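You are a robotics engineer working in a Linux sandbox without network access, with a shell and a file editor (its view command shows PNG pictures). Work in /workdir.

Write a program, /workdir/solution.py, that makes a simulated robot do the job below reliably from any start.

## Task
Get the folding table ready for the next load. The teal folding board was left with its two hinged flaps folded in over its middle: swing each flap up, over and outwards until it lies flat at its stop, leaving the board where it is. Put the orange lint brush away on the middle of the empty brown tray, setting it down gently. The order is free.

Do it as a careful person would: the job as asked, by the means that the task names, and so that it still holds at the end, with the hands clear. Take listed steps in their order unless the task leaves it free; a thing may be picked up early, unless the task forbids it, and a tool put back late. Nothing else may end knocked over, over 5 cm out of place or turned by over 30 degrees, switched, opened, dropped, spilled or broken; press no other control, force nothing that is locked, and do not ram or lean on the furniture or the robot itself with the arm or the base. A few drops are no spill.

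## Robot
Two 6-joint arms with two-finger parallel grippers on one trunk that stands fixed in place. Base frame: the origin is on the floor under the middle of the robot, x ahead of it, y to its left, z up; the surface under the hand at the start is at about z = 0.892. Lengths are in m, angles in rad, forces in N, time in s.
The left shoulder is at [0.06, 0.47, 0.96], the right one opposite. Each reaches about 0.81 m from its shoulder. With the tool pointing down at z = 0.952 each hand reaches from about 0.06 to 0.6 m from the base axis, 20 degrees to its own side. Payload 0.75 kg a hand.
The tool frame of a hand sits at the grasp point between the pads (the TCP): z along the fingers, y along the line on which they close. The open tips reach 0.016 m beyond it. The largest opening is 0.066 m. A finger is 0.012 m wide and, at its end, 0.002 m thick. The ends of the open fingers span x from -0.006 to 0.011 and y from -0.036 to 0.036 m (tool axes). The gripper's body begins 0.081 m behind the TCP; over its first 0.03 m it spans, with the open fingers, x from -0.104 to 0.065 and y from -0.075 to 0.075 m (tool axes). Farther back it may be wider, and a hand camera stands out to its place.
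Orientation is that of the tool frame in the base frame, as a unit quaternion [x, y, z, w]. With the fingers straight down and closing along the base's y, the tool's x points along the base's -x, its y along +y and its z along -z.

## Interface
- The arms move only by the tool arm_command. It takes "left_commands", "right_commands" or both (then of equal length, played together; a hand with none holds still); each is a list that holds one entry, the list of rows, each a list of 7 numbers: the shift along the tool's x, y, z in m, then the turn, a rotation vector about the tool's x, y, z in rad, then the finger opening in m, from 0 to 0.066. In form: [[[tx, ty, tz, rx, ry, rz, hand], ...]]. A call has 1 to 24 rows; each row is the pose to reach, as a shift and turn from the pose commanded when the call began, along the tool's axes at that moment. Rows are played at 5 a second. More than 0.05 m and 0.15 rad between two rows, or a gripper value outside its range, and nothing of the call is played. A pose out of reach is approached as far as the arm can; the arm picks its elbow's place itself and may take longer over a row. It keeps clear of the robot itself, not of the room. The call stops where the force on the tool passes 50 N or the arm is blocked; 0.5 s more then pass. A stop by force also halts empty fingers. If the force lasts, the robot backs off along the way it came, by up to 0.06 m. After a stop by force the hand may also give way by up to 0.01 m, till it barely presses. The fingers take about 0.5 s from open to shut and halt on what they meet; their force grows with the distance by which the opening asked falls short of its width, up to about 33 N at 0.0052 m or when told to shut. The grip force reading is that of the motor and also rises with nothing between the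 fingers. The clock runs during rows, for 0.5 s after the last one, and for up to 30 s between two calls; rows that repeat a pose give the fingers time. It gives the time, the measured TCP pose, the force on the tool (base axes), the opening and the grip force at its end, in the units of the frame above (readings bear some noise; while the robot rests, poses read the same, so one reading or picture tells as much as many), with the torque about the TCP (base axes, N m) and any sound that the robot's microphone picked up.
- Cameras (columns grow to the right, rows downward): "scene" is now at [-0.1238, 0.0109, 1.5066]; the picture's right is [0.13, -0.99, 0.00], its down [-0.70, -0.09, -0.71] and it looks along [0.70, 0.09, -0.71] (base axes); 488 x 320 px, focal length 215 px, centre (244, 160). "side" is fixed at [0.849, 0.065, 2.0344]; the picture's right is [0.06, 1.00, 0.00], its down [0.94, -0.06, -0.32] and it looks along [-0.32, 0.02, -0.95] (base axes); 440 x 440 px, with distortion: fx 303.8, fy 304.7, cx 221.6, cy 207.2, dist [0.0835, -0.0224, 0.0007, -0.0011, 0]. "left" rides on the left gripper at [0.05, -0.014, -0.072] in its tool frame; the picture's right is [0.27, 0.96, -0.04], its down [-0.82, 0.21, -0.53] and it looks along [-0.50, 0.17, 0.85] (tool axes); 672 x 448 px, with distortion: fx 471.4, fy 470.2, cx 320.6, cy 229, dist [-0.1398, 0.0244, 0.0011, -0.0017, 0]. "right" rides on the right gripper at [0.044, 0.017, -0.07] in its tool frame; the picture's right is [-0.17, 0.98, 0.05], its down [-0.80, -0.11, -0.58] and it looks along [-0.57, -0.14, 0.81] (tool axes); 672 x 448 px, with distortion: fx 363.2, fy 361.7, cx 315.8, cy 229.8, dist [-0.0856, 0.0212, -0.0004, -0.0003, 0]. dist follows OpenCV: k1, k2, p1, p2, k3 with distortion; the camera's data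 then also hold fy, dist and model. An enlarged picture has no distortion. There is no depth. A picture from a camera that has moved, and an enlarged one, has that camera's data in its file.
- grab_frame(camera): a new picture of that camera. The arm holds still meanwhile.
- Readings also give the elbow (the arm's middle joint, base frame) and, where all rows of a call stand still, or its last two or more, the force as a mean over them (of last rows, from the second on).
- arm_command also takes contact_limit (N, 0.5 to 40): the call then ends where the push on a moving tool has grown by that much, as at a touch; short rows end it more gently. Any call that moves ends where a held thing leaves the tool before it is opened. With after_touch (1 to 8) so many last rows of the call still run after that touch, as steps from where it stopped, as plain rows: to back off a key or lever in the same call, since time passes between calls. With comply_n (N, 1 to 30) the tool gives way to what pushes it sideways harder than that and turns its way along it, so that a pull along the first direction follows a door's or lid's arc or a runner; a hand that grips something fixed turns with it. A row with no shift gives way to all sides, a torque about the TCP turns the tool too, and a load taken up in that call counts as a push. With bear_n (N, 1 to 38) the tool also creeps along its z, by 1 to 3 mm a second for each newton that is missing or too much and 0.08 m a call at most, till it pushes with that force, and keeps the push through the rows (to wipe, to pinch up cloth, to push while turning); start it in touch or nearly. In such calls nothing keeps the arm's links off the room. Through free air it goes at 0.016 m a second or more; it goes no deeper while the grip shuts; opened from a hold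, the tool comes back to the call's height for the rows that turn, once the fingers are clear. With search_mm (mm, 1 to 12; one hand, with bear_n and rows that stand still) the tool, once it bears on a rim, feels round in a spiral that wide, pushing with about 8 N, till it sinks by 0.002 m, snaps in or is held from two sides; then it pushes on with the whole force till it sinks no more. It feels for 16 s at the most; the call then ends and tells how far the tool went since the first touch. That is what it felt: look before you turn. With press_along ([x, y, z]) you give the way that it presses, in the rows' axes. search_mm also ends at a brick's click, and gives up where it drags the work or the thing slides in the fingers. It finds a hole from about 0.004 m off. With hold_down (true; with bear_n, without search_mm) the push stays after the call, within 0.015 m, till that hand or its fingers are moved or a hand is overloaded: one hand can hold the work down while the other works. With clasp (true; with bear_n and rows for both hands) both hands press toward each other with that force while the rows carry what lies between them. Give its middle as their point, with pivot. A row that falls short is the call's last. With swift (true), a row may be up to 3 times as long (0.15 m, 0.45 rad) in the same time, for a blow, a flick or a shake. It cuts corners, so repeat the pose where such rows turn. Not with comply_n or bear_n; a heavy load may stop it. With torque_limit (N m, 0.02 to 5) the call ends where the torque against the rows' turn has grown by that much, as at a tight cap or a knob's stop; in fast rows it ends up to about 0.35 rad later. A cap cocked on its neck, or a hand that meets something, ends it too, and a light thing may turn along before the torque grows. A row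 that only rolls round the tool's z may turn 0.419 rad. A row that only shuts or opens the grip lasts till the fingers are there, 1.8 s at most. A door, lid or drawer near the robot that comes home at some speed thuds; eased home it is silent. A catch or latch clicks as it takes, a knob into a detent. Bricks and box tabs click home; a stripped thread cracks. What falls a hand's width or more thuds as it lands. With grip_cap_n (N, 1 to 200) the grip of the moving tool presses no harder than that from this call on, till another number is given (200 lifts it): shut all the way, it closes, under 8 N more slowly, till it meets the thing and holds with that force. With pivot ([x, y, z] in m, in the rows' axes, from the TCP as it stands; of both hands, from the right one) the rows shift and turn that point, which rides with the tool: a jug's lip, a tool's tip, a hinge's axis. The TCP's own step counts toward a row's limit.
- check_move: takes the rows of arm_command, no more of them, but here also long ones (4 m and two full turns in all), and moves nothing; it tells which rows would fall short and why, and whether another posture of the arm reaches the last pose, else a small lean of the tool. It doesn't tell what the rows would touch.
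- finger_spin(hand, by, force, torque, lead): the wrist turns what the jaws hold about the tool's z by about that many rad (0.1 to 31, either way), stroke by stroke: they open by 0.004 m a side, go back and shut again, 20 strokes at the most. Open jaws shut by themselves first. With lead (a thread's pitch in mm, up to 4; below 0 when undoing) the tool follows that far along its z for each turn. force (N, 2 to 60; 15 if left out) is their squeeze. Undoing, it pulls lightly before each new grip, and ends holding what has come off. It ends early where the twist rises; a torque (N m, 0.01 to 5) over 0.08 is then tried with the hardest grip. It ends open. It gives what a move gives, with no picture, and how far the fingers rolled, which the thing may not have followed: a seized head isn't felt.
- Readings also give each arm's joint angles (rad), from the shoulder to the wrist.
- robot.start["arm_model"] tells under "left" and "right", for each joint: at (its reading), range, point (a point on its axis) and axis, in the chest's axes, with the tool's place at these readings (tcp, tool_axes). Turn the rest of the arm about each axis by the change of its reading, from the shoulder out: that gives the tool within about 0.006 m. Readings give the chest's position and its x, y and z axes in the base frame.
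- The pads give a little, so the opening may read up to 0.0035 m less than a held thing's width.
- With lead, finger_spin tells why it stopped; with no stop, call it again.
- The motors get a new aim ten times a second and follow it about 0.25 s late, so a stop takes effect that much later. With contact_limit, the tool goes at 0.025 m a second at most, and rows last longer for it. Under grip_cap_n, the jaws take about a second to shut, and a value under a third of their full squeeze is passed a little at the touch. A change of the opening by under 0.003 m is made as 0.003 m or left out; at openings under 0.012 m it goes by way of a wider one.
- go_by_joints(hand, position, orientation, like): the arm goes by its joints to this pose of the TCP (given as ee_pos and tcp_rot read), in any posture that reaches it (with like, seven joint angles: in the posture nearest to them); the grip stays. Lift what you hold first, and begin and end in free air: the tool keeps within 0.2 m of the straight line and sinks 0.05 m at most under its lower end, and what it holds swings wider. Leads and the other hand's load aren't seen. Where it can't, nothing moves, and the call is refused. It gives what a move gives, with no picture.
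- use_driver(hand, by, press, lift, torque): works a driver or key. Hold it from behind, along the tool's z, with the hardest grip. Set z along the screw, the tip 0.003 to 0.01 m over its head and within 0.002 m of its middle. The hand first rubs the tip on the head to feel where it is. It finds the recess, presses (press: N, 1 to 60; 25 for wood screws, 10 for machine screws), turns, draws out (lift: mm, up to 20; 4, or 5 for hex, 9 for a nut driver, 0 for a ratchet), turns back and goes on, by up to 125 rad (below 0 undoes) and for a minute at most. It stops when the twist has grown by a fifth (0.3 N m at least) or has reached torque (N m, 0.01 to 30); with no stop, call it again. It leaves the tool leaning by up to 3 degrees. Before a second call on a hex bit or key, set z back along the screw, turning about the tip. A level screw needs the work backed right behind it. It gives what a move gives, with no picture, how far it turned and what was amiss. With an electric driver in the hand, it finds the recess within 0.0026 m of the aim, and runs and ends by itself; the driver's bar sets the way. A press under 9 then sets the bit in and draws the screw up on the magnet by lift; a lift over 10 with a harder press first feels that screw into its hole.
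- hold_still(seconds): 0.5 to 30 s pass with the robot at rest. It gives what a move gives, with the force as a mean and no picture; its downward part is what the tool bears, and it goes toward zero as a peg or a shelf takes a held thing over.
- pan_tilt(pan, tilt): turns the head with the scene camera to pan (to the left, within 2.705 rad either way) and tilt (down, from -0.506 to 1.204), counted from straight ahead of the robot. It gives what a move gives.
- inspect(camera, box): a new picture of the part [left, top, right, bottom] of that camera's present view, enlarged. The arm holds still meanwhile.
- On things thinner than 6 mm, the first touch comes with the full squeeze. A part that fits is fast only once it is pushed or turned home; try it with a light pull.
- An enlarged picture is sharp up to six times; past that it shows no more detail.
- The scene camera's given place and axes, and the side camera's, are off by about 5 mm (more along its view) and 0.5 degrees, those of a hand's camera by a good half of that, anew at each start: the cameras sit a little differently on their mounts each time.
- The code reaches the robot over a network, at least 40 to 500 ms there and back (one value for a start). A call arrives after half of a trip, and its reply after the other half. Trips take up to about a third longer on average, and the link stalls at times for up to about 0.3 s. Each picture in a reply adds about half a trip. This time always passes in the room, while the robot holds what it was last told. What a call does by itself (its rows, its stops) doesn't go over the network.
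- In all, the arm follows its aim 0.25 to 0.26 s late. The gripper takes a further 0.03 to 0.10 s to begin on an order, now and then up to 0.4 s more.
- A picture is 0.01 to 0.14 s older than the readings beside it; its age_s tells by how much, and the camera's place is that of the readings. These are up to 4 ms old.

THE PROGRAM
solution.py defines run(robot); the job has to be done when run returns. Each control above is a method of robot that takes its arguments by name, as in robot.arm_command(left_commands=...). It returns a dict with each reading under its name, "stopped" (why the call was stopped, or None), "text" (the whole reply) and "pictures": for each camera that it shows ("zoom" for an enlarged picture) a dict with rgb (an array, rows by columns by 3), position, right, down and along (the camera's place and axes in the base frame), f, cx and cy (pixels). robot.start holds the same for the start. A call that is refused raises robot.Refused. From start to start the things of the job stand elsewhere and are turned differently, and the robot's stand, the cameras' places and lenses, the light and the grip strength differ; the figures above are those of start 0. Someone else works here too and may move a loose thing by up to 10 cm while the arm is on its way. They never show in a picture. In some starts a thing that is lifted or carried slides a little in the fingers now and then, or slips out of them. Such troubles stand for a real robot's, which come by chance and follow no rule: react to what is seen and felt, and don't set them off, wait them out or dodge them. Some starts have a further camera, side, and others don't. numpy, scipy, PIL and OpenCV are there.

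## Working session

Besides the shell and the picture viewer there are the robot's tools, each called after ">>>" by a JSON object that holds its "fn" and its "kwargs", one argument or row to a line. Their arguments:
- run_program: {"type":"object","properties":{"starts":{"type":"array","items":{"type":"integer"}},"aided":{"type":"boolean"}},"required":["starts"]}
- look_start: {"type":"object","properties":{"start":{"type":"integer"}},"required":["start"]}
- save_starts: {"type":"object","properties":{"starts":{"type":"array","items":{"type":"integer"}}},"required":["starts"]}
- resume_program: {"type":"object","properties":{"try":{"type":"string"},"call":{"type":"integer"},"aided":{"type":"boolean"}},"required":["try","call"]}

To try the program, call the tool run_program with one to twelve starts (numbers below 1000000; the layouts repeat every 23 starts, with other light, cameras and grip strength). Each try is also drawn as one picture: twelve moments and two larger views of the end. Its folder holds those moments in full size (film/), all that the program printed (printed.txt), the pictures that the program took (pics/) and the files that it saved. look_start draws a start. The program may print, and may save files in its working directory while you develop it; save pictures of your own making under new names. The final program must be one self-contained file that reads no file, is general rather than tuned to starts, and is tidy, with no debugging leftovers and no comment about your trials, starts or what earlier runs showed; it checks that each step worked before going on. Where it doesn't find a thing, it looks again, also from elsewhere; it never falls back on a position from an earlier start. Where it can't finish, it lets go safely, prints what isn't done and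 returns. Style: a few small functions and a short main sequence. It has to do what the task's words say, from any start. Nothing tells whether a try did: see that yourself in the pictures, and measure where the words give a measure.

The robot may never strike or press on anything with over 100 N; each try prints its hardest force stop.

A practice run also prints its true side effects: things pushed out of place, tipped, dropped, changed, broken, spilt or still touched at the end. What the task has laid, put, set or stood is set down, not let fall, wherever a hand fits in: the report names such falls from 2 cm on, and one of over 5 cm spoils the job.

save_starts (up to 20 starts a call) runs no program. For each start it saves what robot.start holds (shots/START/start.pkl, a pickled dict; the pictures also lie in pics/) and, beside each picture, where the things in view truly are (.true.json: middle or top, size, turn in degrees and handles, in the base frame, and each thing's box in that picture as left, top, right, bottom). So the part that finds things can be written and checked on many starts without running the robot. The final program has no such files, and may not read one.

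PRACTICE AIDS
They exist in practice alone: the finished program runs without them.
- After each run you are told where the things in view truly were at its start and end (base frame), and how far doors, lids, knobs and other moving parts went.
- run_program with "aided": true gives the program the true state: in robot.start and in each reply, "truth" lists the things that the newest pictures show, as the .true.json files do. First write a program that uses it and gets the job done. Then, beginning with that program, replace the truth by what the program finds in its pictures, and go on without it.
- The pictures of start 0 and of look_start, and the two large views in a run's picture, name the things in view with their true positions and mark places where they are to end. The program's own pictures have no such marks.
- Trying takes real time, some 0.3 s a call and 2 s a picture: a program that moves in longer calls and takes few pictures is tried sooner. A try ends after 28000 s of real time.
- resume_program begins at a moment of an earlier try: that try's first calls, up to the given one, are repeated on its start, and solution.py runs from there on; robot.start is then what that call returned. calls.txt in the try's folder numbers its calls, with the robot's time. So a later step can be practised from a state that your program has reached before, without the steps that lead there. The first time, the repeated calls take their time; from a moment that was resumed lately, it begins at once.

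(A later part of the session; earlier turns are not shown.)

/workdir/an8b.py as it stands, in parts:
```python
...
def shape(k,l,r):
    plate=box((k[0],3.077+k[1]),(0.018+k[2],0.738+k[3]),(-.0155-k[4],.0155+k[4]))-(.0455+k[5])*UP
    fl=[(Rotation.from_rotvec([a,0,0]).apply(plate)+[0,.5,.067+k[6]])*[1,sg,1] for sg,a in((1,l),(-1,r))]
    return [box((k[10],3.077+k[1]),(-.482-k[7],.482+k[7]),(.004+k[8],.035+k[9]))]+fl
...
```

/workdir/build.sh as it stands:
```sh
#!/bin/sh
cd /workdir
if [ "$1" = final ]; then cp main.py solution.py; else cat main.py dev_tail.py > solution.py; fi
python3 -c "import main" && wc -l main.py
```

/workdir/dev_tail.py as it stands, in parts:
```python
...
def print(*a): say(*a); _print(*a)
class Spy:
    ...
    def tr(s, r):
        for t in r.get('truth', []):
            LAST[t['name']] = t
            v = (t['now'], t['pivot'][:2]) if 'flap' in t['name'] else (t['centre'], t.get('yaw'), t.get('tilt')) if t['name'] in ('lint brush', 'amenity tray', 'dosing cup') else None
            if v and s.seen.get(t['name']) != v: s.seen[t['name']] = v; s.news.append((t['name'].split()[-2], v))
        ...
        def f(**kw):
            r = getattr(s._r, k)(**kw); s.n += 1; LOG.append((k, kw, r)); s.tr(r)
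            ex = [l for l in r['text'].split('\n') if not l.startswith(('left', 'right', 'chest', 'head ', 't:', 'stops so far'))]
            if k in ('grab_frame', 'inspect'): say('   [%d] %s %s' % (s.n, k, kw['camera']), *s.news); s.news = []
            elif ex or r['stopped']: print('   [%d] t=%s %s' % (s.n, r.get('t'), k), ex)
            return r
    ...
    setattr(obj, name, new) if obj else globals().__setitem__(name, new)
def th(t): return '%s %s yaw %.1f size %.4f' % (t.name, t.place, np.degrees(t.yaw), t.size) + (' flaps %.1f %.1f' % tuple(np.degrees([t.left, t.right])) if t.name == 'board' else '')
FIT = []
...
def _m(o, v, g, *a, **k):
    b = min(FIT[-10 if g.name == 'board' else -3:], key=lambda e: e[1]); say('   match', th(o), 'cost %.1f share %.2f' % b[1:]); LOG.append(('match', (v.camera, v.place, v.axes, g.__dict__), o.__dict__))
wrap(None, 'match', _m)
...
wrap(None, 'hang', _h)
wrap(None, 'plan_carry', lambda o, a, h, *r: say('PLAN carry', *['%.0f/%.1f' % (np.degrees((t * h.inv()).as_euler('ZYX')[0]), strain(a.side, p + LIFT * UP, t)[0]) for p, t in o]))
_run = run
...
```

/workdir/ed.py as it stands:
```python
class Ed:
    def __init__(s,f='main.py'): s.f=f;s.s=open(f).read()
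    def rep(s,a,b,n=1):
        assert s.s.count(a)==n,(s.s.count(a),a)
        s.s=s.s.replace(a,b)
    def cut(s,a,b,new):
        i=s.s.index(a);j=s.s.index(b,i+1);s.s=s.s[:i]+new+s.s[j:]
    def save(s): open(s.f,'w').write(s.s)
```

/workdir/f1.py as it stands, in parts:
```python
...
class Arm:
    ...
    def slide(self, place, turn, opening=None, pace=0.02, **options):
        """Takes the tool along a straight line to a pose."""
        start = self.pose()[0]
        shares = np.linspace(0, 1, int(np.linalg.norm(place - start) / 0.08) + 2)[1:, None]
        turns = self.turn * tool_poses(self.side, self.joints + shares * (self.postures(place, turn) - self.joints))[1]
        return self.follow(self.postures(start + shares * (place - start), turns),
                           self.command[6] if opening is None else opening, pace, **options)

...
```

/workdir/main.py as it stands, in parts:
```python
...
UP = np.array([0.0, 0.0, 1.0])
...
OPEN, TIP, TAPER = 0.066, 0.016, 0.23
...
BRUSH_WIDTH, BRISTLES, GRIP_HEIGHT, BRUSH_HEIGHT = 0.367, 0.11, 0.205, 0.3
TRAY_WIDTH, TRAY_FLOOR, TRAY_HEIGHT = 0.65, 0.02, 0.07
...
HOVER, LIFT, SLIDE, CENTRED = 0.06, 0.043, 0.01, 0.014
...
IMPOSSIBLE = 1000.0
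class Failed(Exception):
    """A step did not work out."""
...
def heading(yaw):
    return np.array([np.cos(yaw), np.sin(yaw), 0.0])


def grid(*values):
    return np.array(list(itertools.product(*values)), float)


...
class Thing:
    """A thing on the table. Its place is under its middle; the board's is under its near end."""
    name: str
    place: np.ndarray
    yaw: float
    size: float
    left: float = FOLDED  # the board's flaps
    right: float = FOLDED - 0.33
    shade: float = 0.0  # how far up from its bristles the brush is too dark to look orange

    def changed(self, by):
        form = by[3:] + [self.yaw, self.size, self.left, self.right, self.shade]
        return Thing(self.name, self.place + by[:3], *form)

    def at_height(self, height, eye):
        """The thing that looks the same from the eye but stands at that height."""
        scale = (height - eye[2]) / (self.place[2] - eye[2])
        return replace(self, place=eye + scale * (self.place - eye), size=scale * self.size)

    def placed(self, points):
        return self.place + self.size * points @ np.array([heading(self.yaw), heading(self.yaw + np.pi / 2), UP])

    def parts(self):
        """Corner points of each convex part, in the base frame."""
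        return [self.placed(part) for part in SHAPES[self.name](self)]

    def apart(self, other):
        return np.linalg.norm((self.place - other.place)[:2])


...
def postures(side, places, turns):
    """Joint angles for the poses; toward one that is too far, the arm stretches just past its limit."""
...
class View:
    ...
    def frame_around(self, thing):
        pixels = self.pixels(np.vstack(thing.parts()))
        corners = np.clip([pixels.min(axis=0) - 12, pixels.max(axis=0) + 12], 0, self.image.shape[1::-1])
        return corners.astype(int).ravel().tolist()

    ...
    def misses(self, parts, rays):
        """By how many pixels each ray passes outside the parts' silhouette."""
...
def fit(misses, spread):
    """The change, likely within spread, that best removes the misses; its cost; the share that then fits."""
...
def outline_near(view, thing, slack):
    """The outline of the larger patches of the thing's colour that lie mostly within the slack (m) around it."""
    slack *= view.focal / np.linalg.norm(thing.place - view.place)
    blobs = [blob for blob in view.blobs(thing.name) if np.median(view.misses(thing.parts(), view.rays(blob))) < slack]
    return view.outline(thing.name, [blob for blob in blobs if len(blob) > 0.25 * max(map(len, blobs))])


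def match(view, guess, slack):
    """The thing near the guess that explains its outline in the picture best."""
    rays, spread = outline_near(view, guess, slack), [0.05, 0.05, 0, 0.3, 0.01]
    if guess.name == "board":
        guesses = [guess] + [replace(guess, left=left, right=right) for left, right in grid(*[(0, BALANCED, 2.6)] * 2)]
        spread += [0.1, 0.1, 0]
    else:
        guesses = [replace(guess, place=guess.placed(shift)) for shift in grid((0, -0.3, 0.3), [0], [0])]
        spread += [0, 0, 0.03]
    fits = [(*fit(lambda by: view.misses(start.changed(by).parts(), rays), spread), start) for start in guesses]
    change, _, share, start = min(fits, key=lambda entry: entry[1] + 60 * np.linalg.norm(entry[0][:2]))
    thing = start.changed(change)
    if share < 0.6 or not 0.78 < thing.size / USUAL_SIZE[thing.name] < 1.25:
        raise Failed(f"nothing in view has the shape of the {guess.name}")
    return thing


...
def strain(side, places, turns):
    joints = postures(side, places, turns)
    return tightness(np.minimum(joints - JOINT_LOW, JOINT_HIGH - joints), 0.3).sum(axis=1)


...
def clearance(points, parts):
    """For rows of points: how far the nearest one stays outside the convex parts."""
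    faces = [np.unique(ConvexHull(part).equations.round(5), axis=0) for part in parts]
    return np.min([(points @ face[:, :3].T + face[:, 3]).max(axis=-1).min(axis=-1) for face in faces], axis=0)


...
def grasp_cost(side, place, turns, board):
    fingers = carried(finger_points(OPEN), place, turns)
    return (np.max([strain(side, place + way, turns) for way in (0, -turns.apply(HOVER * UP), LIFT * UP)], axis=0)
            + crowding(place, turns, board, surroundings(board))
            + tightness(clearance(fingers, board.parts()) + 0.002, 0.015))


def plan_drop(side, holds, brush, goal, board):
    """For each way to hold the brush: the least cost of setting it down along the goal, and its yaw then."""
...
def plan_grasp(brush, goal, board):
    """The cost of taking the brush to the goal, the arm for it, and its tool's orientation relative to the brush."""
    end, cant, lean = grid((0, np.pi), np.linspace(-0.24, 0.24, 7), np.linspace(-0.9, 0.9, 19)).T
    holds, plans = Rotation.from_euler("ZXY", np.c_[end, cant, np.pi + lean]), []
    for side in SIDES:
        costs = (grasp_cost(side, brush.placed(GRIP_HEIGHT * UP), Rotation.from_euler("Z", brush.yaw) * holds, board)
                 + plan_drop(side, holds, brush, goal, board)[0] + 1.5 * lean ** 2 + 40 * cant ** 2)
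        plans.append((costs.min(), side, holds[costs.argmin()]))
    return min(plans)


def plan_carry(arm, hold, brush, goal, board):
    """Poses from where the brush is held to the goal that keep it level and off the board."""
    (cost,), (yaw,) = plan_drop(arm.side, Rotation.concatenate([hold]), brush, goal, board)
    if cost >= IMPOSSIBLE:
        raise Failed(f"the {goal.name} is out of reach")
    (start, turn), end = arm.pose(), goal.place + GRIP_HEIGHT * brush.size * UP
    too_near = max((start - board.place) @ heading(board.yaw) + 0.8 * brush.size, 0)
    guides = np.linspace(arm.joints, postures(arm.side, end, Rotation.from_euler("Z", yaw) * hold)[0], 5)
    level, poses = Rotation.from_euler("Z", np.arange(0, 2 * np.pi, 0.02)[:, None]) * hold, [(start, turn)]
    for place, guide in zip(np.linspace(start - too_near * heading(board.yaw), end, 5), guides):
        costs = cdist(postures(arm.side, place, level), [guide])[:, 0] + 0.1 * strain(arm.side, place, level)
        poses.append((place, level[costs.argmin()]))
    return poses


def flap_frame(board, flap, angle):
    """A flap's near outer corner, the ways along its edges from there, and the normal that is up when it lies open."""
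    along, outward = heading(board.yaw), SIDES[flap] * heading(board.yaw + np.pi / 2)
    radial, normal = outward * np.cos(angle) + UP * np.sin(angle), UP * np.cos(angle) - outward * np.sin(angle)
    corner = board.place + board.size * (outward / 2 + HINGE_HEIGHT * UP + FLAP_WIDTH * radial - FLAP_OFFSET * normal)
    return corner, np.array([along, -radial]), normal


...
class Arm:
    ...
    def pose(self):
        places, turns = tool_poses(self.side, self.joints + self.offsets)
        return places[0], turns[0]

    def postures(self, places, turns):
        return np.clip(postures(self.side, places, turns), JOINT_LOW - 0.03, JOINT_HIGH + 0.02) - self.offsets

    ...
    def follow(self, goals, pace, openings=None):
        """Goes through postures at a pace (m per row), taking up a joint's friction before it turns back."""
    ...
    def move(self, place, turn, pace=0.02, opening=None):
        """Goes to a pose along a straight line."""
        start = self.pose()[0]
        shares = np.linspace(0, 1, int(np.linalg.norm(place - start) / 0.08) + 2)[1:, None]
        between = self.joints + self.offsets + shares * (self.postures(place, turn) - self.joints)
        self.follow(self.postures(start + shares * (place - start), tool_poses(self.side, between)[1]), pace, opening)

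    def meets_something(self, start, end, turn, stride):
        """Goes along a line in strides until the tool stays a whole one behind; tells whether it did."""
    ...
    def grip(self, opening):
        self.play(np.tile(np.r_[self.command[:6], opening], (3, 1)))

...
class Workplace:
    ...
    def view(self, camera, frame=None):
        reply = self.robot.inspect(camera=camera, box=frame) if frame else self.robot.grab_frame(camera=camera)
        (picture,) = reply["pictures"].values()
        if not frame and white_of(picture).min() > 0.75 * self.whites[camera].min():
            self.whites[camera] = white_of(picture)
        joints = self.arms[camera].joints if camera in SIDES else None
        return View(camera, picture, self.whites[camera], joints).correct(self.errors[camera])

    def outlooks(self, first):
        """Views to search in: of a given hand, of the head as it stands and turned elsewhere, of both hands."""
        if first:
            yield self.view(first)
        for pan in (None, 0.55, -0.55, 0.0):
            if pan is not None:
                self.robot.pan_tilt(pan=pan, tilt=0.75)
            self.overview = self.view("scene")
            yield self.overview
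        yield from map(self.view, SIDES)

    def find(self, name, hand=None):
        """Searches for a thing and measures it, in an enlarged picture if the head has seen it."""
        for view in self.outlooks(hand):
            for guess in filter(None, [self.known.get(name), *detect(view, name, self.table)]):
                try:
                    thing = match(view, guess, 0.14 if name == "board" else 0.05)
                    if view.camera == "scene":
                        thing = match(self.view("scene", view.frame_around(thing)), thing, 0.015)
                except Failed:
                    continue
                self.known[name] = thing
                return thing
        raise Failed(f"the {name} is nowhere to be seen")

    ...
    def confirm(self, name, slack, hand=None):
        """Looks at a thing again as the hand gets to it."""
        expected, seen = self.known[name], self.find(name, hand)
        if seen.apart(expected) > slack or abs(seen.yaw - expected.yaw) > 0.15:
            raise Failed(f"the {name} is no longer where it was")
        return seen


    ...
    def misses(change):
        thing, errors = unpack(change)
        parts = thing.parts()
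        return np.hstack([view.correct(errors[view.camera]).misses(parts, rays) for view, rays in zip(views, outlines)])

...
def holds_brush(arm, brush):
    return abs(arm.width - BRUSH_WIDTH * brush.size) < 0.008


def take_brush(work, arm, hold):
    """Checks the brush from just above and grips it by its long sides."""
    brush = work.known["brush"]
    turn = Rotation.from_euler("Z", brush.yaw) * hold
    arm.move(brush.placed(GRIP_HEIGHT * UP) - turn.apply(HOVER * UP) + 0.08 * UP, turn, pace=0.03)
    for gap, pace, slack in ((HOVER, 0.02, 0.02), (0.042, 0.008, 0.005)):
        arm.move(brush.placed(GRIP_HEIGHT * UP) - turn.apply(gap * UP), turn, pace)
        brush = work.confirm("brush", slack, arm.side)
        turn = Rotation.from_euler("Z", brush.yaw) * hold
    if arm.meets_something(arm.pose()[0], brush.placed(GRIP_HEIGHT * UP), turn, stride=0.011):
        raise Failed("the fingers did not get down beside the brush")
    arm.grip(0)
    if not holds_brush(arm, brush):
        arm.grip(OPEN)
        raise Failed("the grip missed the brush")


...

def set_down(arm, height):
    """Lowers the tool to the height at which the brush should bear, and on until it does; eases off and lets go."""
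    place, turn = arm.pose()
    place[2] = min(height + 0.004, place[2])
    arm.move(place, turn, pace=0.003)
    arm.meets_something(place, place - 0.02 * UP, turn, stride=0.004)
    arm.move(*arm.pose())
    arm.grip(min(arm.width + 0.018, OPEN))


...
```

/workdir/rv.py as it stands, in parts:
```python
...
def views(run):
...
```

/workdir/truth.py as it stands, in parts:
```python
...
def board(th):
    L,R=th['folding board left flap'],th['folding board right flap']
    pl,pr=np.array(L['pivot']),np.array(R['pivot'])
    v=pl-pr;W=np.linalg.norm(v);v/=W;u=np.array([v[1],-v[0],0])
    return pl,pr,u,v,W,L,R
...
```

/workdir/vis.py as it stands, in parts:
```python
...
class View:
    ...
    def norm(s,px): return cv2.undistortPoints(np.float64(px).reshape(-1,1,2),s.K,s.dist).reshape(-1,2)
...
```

```bash
cd /workdir && python3 - <<'E'
from ed import Ed
e=Ed()
e.rep('''    shade: float = 0.0  # how far up from its bristles the brush is too dark to look orange
''','''    shade: float = 0.0  # how far up from its bristles the brush is too dark to look orange
    pitch: float = 0.0  # of a brush with one end up on something

    @property
    def turn(self):
        return Rotation.from_euler("ZY", [self.yaw, self.pitch])
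''')
e.rep('self.place + by[:3], *form)','self.place + by[:3], *form, self.pitch)')
e.rep('''        return self.place + self.size * points @ np.array([heading(self.yaw), heading(self.yaw + np.pi / 2), UP])
''','''        return self.place + self.size * (self.turn.apply(points) + abs(self.pitch) / 2 * UP)
''')
e.cut('''        guesses = [replace(guess, place=guess.placed(shift))''','''    thing = start.changed(change)''','''        pitches = np.linspace(-0.2, 0.2, 5) if guess.name == "brush" else [0]
        guesses = [replace(guess, place=guess.place + shift * guess.size * heading(guess.yaw), pitch=pitch)
                   for shift, pitch in grid((0, -0.3, 0.3), pitches)]
        spread += [0, 0, 0.03]
    fits = []
    for start in guesses:
        change, cost, share = fit(lambda by: view.misses(start.changed(by).parts(), rays), spread)
        unlikeliness = (cost + 3) * (2 if start.pitch else 1) + 60 * np.linalg.norm(change[:2])
        fits.append((unlikeliness, share, start.changed(change)))
    _, share, thing = min(fits, key=lambda entry: entry[0])
''')
e.rep('''    thing = start.changed(change)
''','')
e.rep('''        costs = (grasp_cost(side, brush.placed(GRIP_HEIGHT * UP), Rotation.from_euler("Z", brush.yaw) * holds, board)''',
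'''        costs = (grasp_cost(side, brush.placed(GRIP_HEIGHT * UP), brush.turn * holds, board)''')
e.cut('def plan_carry(','def flap_frame','''def plan_carry(arm, hold, brush, goal, board):
    """Places and orientations, from where the brush is held to the goal, that keep it level and off the board."""
    (cost,), (yaw,) = plan_drop(arm.side, Rotation.concatenate([hold]), brush, goal, board)
    if cost >= IMPOSSIBLE:
        raise Failed(f"the {goal.name} is out of reach")
    (start, turn), end = arm.pose(), goal.place + GRIP_HEIGHT * brush.size * UP
    too_near = max((start - board.place) @ heading(board.yaw) + 0.8 * brush.size, 0)
    places, turns = np.linspace(start - too_near * heading(board.yaw), end, 9), [turn]
    guides = np.linspace(arm.joints, postures(arm.side, end, Rotation.from_euler("Z", yaw) * hold)[0], 9)
    level = Rotation.from_euler("Z", np.arange(0, 2 * np.pi, 0.02)[:, None]) * hold
    for place, guide in zip(places, guides):
        costs = cdist(postures(arm.side, place, level), [guide])[:, 0] + 0.1 * strain(arm.side, place, level)
        turns.append(level[costs.argmin()])
    return np.vstack([start, places]), Rotation.concatenate(turns)


''')
e.rep('''        """Views to search in: of a given hand, of the head as it stands and turned elsewhere, of both hands."""''',
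'''        """Views to search in: of a given hand; of the head as it stands, turned and enlarged; of both hands."""''')
e.rep('''            yield self.overview
''','''            yield self.overview
        for left in (0, 0.25, 0.5):
            frame = np.array([left, 0.25, left + 0.5, 0.7]) * np.tile(self.overview.image.shape[1::-1], 2)
            yield self.view("scene", frame.astype(int).tolist())
''')
e.rep('match(self.view("scene", view.frame_around(thing)), thing, 0.015)','match(self.view("scene", self.overview.frame_around(thing)), thing, 0.015)')
e.rep('return abs(arm.width - BRUSH_WIDTH * brush.size) < 0.008','return abs(arm.width - BRUSH_WIDTH * brush.size) < 0.012')
e.cut('def take_brush(','def set_down(','''def grip_point(work):
    """Where to take the brush: by the tray, so high up that the fingers cannot catch the rim."""
    tray, place = work.known["tray"], work.known["brush"].placed(GRIP_HEIGHT * UP)
    if clearance(place[None], tray.parts()) < 0.6 * OPEN:
        place[2] = max(place[2], tray.placed(TRAY_HEIGHT * UP)[2] + TIP + 0.003)
    return place


def take_brush(work, arm, hold):
    """Checks the brush from just above and grips it by its long sides."""
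    turn = work.known["brush"].turn * hold
    arm.move(grip_point(work) - turn.apply(HOVER * UP) + 0.08 * UP, turn, pace=0.03)
    for gap, pace, slack in ((HOVER, 0.02, 0.025), (0.042, 0.008, 0.008)):
        arm.move(grip_point(work) - turn.apply(gap * UP), turn, pace)
        turn = work.confirm("brush", slack, arm.side).turn * hold
    if arm.meets_something(arm.pose()[0], grip_point(work), turn, stride=0.011):
        raise Failed("the fingers did not get down beside the brush")
    arm.grip(0)
    if not holds_brush(arm, work.known["brush"]):
        arm.grip(OPEN)
        raise Failed("the grip missed the brush")


def hang(work, arm, hold):
    """How far the foot of the held brush is below the grasp point, seen by the hand's camera, for it may slide."""
    (place, turn), view = arm.pose(), work.view(arm.side)
    yaw, pitch, _ = (turn * hold.inv()).as_euler("ZYX")
    brush = replace(work.known["brush"], yaw=yaw, pitch=pitch)
    brush = replace(brush, place=brush.place + place - brush.placed(GRIP_HEIGHT * UP))
    try:
        rays = outline_near(view, brush, 0.03)
    except Failed:
        return place[2] - brush.place[2] + SLIDE
    sides = ConvexHull(rays).equations
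    rays = rays[(rays @ sides[:, :2].T + sides[:, 2]).max(axis=1) > -0.01]  # not the edges of the fingers' shadow
    change = fit(lambda by: view.misses(brush.changed(by).parts(), rays), [0.01, 0.01, SLIDE, 0.1, 0, 0, 0, 0])[0]
    return place[2] - brush.place[2] - min(change[2], 0.005)


def carry_over(work, arm, hold, goal):
    """Lifts the brush and takes it above the goal, checking its hang once it is up and again short of the goal."""
    brush = work.known["brush"]
    places, turns = plan_carry(arm, hold, brush, goal, work.known["board"])
    short = np.sum(np.linalg.norm(places - places[-1], axis=1) > 0.17)
    for leg in filter(len, np.split(np.arange(len(places)), [1, max(short, 1)])):
        depth = hang(work, arm, hold)
        if depth > BRUSH_HEIGHT * brush.size + 0.7 * TIP and short:
            raise Failed("the brush needs a new grip")
        places[:, 2] = work.table + LIFT + depth
        arm.follow(arm.postures(places[leg], turns[leg]), pace=0.018)
        if not holds_brush(arm, brush):
            raise Failed("the brush slipped out of the fingers")


''')
e.rep('abs(seen.yaw - expected.yaw) > 0.15','abs(seen.yaw - expected.yaw) > 12 * slack')
e.rep('place - 0.02 * UP, turn, stride=0.004','place - 0.028 * UP, turn, stride=0.004')
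e.save()
d=Ed('dev_tail.py')
d.rep("for p, t in o]))","for p, t in zip(*o)]))")
d.rep("if t.name == 'board' else '')","if t.name == 'board' else ' PITCH %.1f' % t.pitch if t.pitch else '')")
d.rep("FIT[-10 if g.name == 'board' else -3:]","FIT[dict(board=-10, tray=-3, brush=-15)[g.name]:]")
d.save()
E
./build.sh; awk 'length>120{print FILENAME": "FNR": "length}' main.py
cat > t_pitch.py <<'E'
import glob,sys,time,numpy as np,multiprocessing as mp,rv
from main import *
def one(d):
    V,M,T=rv.views(d[5:]);o=[];k=0;t0=time.time()
    for n,v in V.items():
        if n in M and M[n][-1][1].name=='brush':
            g,old=M[n][-1];k+=1
            t=match(v,g,.015 if v.zoom else .05);tr=T[n]['lint brush']
            if t.pitch or t.apart(old)>.003: o.append('%d%s:p%.1f(true %s) e%.0f y%.0f'%(n,'z' if v.zoom else v.camera[0],t.pitch,tr['tilt'],np.linalg.norm(t.placed(.15*UP)[:2]-tr['centre'][:2])*1e3,(np.degrees(t.yaw)-tr['yaw']+90)%180-90))
    return '%s %d %.1fs %s'%(d[5:],k,(time.time()-t0)/k,' '.join(o[:9])) if o else ''
if __name__=='__main__':
    with mp.Pool(2) as P: print('\n'.join(filter(None,P.map(one,sorted(sum([glob.glob('runs/%s*'%a) for a in sys.argv[1:]],[]))))))
E
python3 t_pitch.py 020 022 023 024
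```

```text
937 main.py
022_start50 11 0.3s 34r:p0.2(true 0) e3 y-4
024_start51 29 0.3s 64z:p-0.2(true 10) e4 y-2 70z:p-0.1(true 9) e3 y4 76z:p-0.1(true 9) e3 y4 80l:p-0.2(true 9) e2 y-0 86z:p-0.1(true 9) e3 y4 90l:p-0.2(true 9) e2 y-0 96z:p-0.1(true 9) e3 y4 100l:p-0.2(true 9) e2 y-0 106z:p-0.1(true 9) e3 y4
```

```bash
cd /workdir && ls && cat build.sh && cat drop_tail.py && cat dev_tail.py && wc -l main.py
```

```text
__pycache__
abc.npy
an1.py
an10.py
an11.py
an12.py
an13.py
an14.py
an2.py
an3.py
an4.py
an5.py
an6.py
an7.py
an8.py
an8b.py
an9.py
bs.py
build.sh
bx.py
cal.pkl
cal_eval.py
cups.py
dbg.py
dev_tail.py
drop_tail.py
ed.py
ed1.py
f1.py
final.py
kin.py
lg.sh
m1.py
m2.py
m3.py
m4.py
m5.py
main.py
main_008.py
main_013.py
main_014.py
main_020.py
main_023.py
mjs.py
mont.py
p1_vision.py
p2_motion.py
p3_task.py
pic.py
pics
probe2.py
probe3.py
probe_cal.py
rec.py
res.py
runs
rv.py
shots
sm.py
sock.py
sock2.py
solution.py
start0
summ.py
t_abc.py
t_carry.py
t_det.py
t_det2.py
t_det3.py
t_hang.py
t_lit.py
t_mask.py
t_match.py
t_mj.py
t_mj2.py
t_mj3.py
t_mj4.py
t_mj5.py
t_nudge.py
t_pitch.py
t_plan.py
t_plan2.py
t_slide.py
t_slip.py
truth.py
v
vis.py
x1.py
#!/bin/sh
cd /workdir
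if [ "$1" = final ]; then cp main.py solution.py; else cat main.py dev_tail.py > solution.py; fi
python3 -c "import main" && wc -l main.py


_co = carry_over; DROPS = [0.0, 0.012, -0.01]
def carry_over(work, arm, hold, goal):
    if not DROPS or goal.name != 'tray': return _co(work, arm, hold, goal)
    off = DROPS.pop(0); b = work.known['brush']
    ways = [(heading(goal.yaw + k * np.pi / 2), goal.size / 2 * (TRAY_WIDTH if k % 2 else 1)) for k in range(4)]
    w, r = sorted(ways, key=lambda e: -e[0] @ (b.place - goal.place) + 0.03 * e[0][0])[len(DROPS) == 0]
    _co(work, arm, hold, replace(goal, place=goal.place + w * (r + off)))
    arm.grip(arm.width + 0.012); arm.grip(0); say('DROP', off, r)
    raise Failed('test drop %s' % off)
def open_flaps(work): return True
def make_room(work): return True


# ================================================================ DEV ONLY
import pickle, time, traceback
np.set_printoptions(precision=4, suppress=True, linewidth=200)
LOG = []; LAST = {}; OUT = open('dev.txt', 'w'); _print = print
def say(*a): _print(*a, file=OUT, flush=True)
def print(*a): say(*a); _print(*a)
class Spy:
    def __init__(s, r): s._r = r; s.start = r.start; s.Refused = r.Refused; s.n = 0; s.seen = {}; s.news = []; LOG.append(('start', {}, r.start)); s.tr(r.start)
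    def tr(s, r):
        for t in r.get('truth', []):
            LAST[t['name']] = t
            v = (t['now'], t['pivot'][:2]) if 'flap' in t['name'] else (t['centre'], t.get('yaw'), t.get('tilt')) if t['name'] in ('lint brush', 'amenity tray', 'dosing cup') else None
            if v and s.seen.get(t['name']) != v: s.seen[t['name']] = v; s.news.append((t['name'].split()[-2], v))
    def __getattr__(s, k):
        def f(**kw):
            r = getattr(s._r, k)(**kw); s.n += 1; LOG.append((k, kw, r)); s.tr(r)
            ex = [l for l in r['text'].split('\n') if not l.startswith(('left', 'right', 'chest', 'head ', 't:', 'stops so far'))]
            if k in ('grab_frame', 'inspect'): say('   [%d] %s %s' % (s.n, k, kw['camera']), *s.news); s.news = []
            elif ex or r['stopped']: print('   [%d] t=%s %s' % (s.n, r.get('t'), k), ex)
            return r
        return f
def wrap(obj, name, show):
    old = getattr(obj, name) if obj else globals()[name]
    def new(*a, **k):
        try: out = old(*a, **k)
        except Failed as e:
            if name == 'match': say('   match failed:', e)
            raise
        show(out, *a, **k); return out
    setattr(obj, name, new) if obj else globals().__setitem__(name, new)
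def th(t): return '%s %s yaw %.1f size %.4f' % (t.name, t.place, np.degrees(t.yaw), t.size) + (' flaps %.1f %.1f' % tuple(np.degrees([t.left, t.right])) if t.name == 'board' else ' PITCH %.1f' % t.pitch if t.pitch else '')
FIT = []
wrap(None, 'fit', lambda o, *a: FIT.append(o))
def _m(o, v, g, *a, **k):
    b = min(FIT[dict(board=-10, tray=-3, brush=-15)[g.name]:], key=lambda e: e[1]); say('   match', th(o), 'cost %.1f share %.2f' % b[1:]); LOG.append(('match', (v.camera, v.place, v.axes, g.__dict__), o.__dict__))
wrap(None, 'match', _m)
wrap(None, 'plan_grasp', lambda o, b, g, *a: say('PLAN grasp', g.name, g.place, '%.2f' % o[0], o[1], o[2].as_euler('ZXY')))
wrap(None, 'plan_nudge', lambda o, w, c, f: say('PLAN nudge', th(c), 'intr %.4f' % intrusion(c, w.known['board']), o[0].side, o[1][0], o[1][1], 'len %.3f' % (np.linalg.norm(o[1][1] - o[1][0]) - .015), np.degrees(o[2].as_euler('ZYZ')).round(), postures(o[0].side, o[1][1], o[2])))
wrap(None, 'make_room', lambda o, w: say('ROOM', o, *([th(w.known['cup']), 'intr %.4f' % intrusion(w.known['cup'], w.known['board'])] if 'cup' in w.known else [])))
PL = []
wrap(None, 'plan_swing', lambda o, w, s, f, st, fl: o[0] < 1000 and PL.append((o[0] + 8 * (st[-1][0] > 0), '%s%+d/%s:%.1f' % (s[0], fl, '^' if st[-1][0] > 0 else 'esES'[abs(LANDINGS - st[-1][2]).sum(1).argmin()], o[0]))))
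def _cs(o, w, f):
    d = o[2].apply(UP)[[*range(0, len(o[1]) - 1, 3), -1]]; say('PLAN swing', f, *[p for _, p in sorted(PL)[:4]], 'yaw/dip', *['%.0f/%.0f' % tuple(np.degrees([np.arctan2(v[1], v[0]) - w.known['board'].yaw, np.arcsin(-v[2])])) for v in d], 'open %.0f' % (o[3].max() * 1e3), 'tips', ((carried(finger_points(o[3]), o[1], o[2])[-3:, :, 2].min(1) - w.table) * 1e3).round()); PL.clear()
wrap(None, 'choose_swing', _cs)
def _cal(o, w):
    say('CAL', th(w.known['board']), 'cost %.1f share %.2f' % FIT[-1][1:], {k: (e * 1e3).round(1) for k, e in w.errors.items()}); LOG.append(('cal', w.errors, w.known['board'].__dict__))
wrap(None, 'calibrate', _cal)
def _f(o, arm, goals, pace, openings=None):
    g = np.array(goals)[-1]; p = tool_poses(arm.side, g + arm.offsets)[0][0]; r = [e for e in LOG if e[0] == 'arm_command'][-1][2]
    say('   [%d] t=%.0f %s %s err %s w %.4f F %s' % (arm.robot.n, r['t'], arm.side[0], p.round(3), ((arm.pose()[0] - p) * 1e3).round(1), arm.width, np.round(r[arm.side + '_wrist_force'])), *arm.robot.news); arm.robot.news = []
    LOG.append(('follow', dict(side=arm.side, goal=g, joints=arm.joints, command=arm.command.copy(), ways=arm.ways, trim=np.zeros(6), stopped=pace < 0.004), None))
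wrap(Arm, 'follow', _f)
def _h(o, w, arm, hold):
    t = LAST.get('lint brush'); say('   HANG %.1f' % (o * 1e3), 'true %.1f' % ((arm.pose()[0][2] - t['centre'][2] + 0.15 * w.known['brush'].size) * 1e3) if t else '', 'cost %.1f share %.2f' % FIT[-1][1:], (FIT[-1][0][:4] * 1e3).round())
wrap(None, 'hang', _h)
wrap(None, 'plan_carry', lambda o, a, h, *r: say('PLAN carry', *['%.0f/%.1f' % (np.degrees((t * h.inv()).as_euler('ZYX')[0]), strain(a.side, p + LIFT * UP, t)[0]) for p, t in zip(*o)]))
_run = run
def run(robot):
    try: _run(Spy(robot))
    except Exception: print(traceback.format_exc())
    pickle.dump(LOG, open('log.pkl', 'wb'))
937 main.py
```

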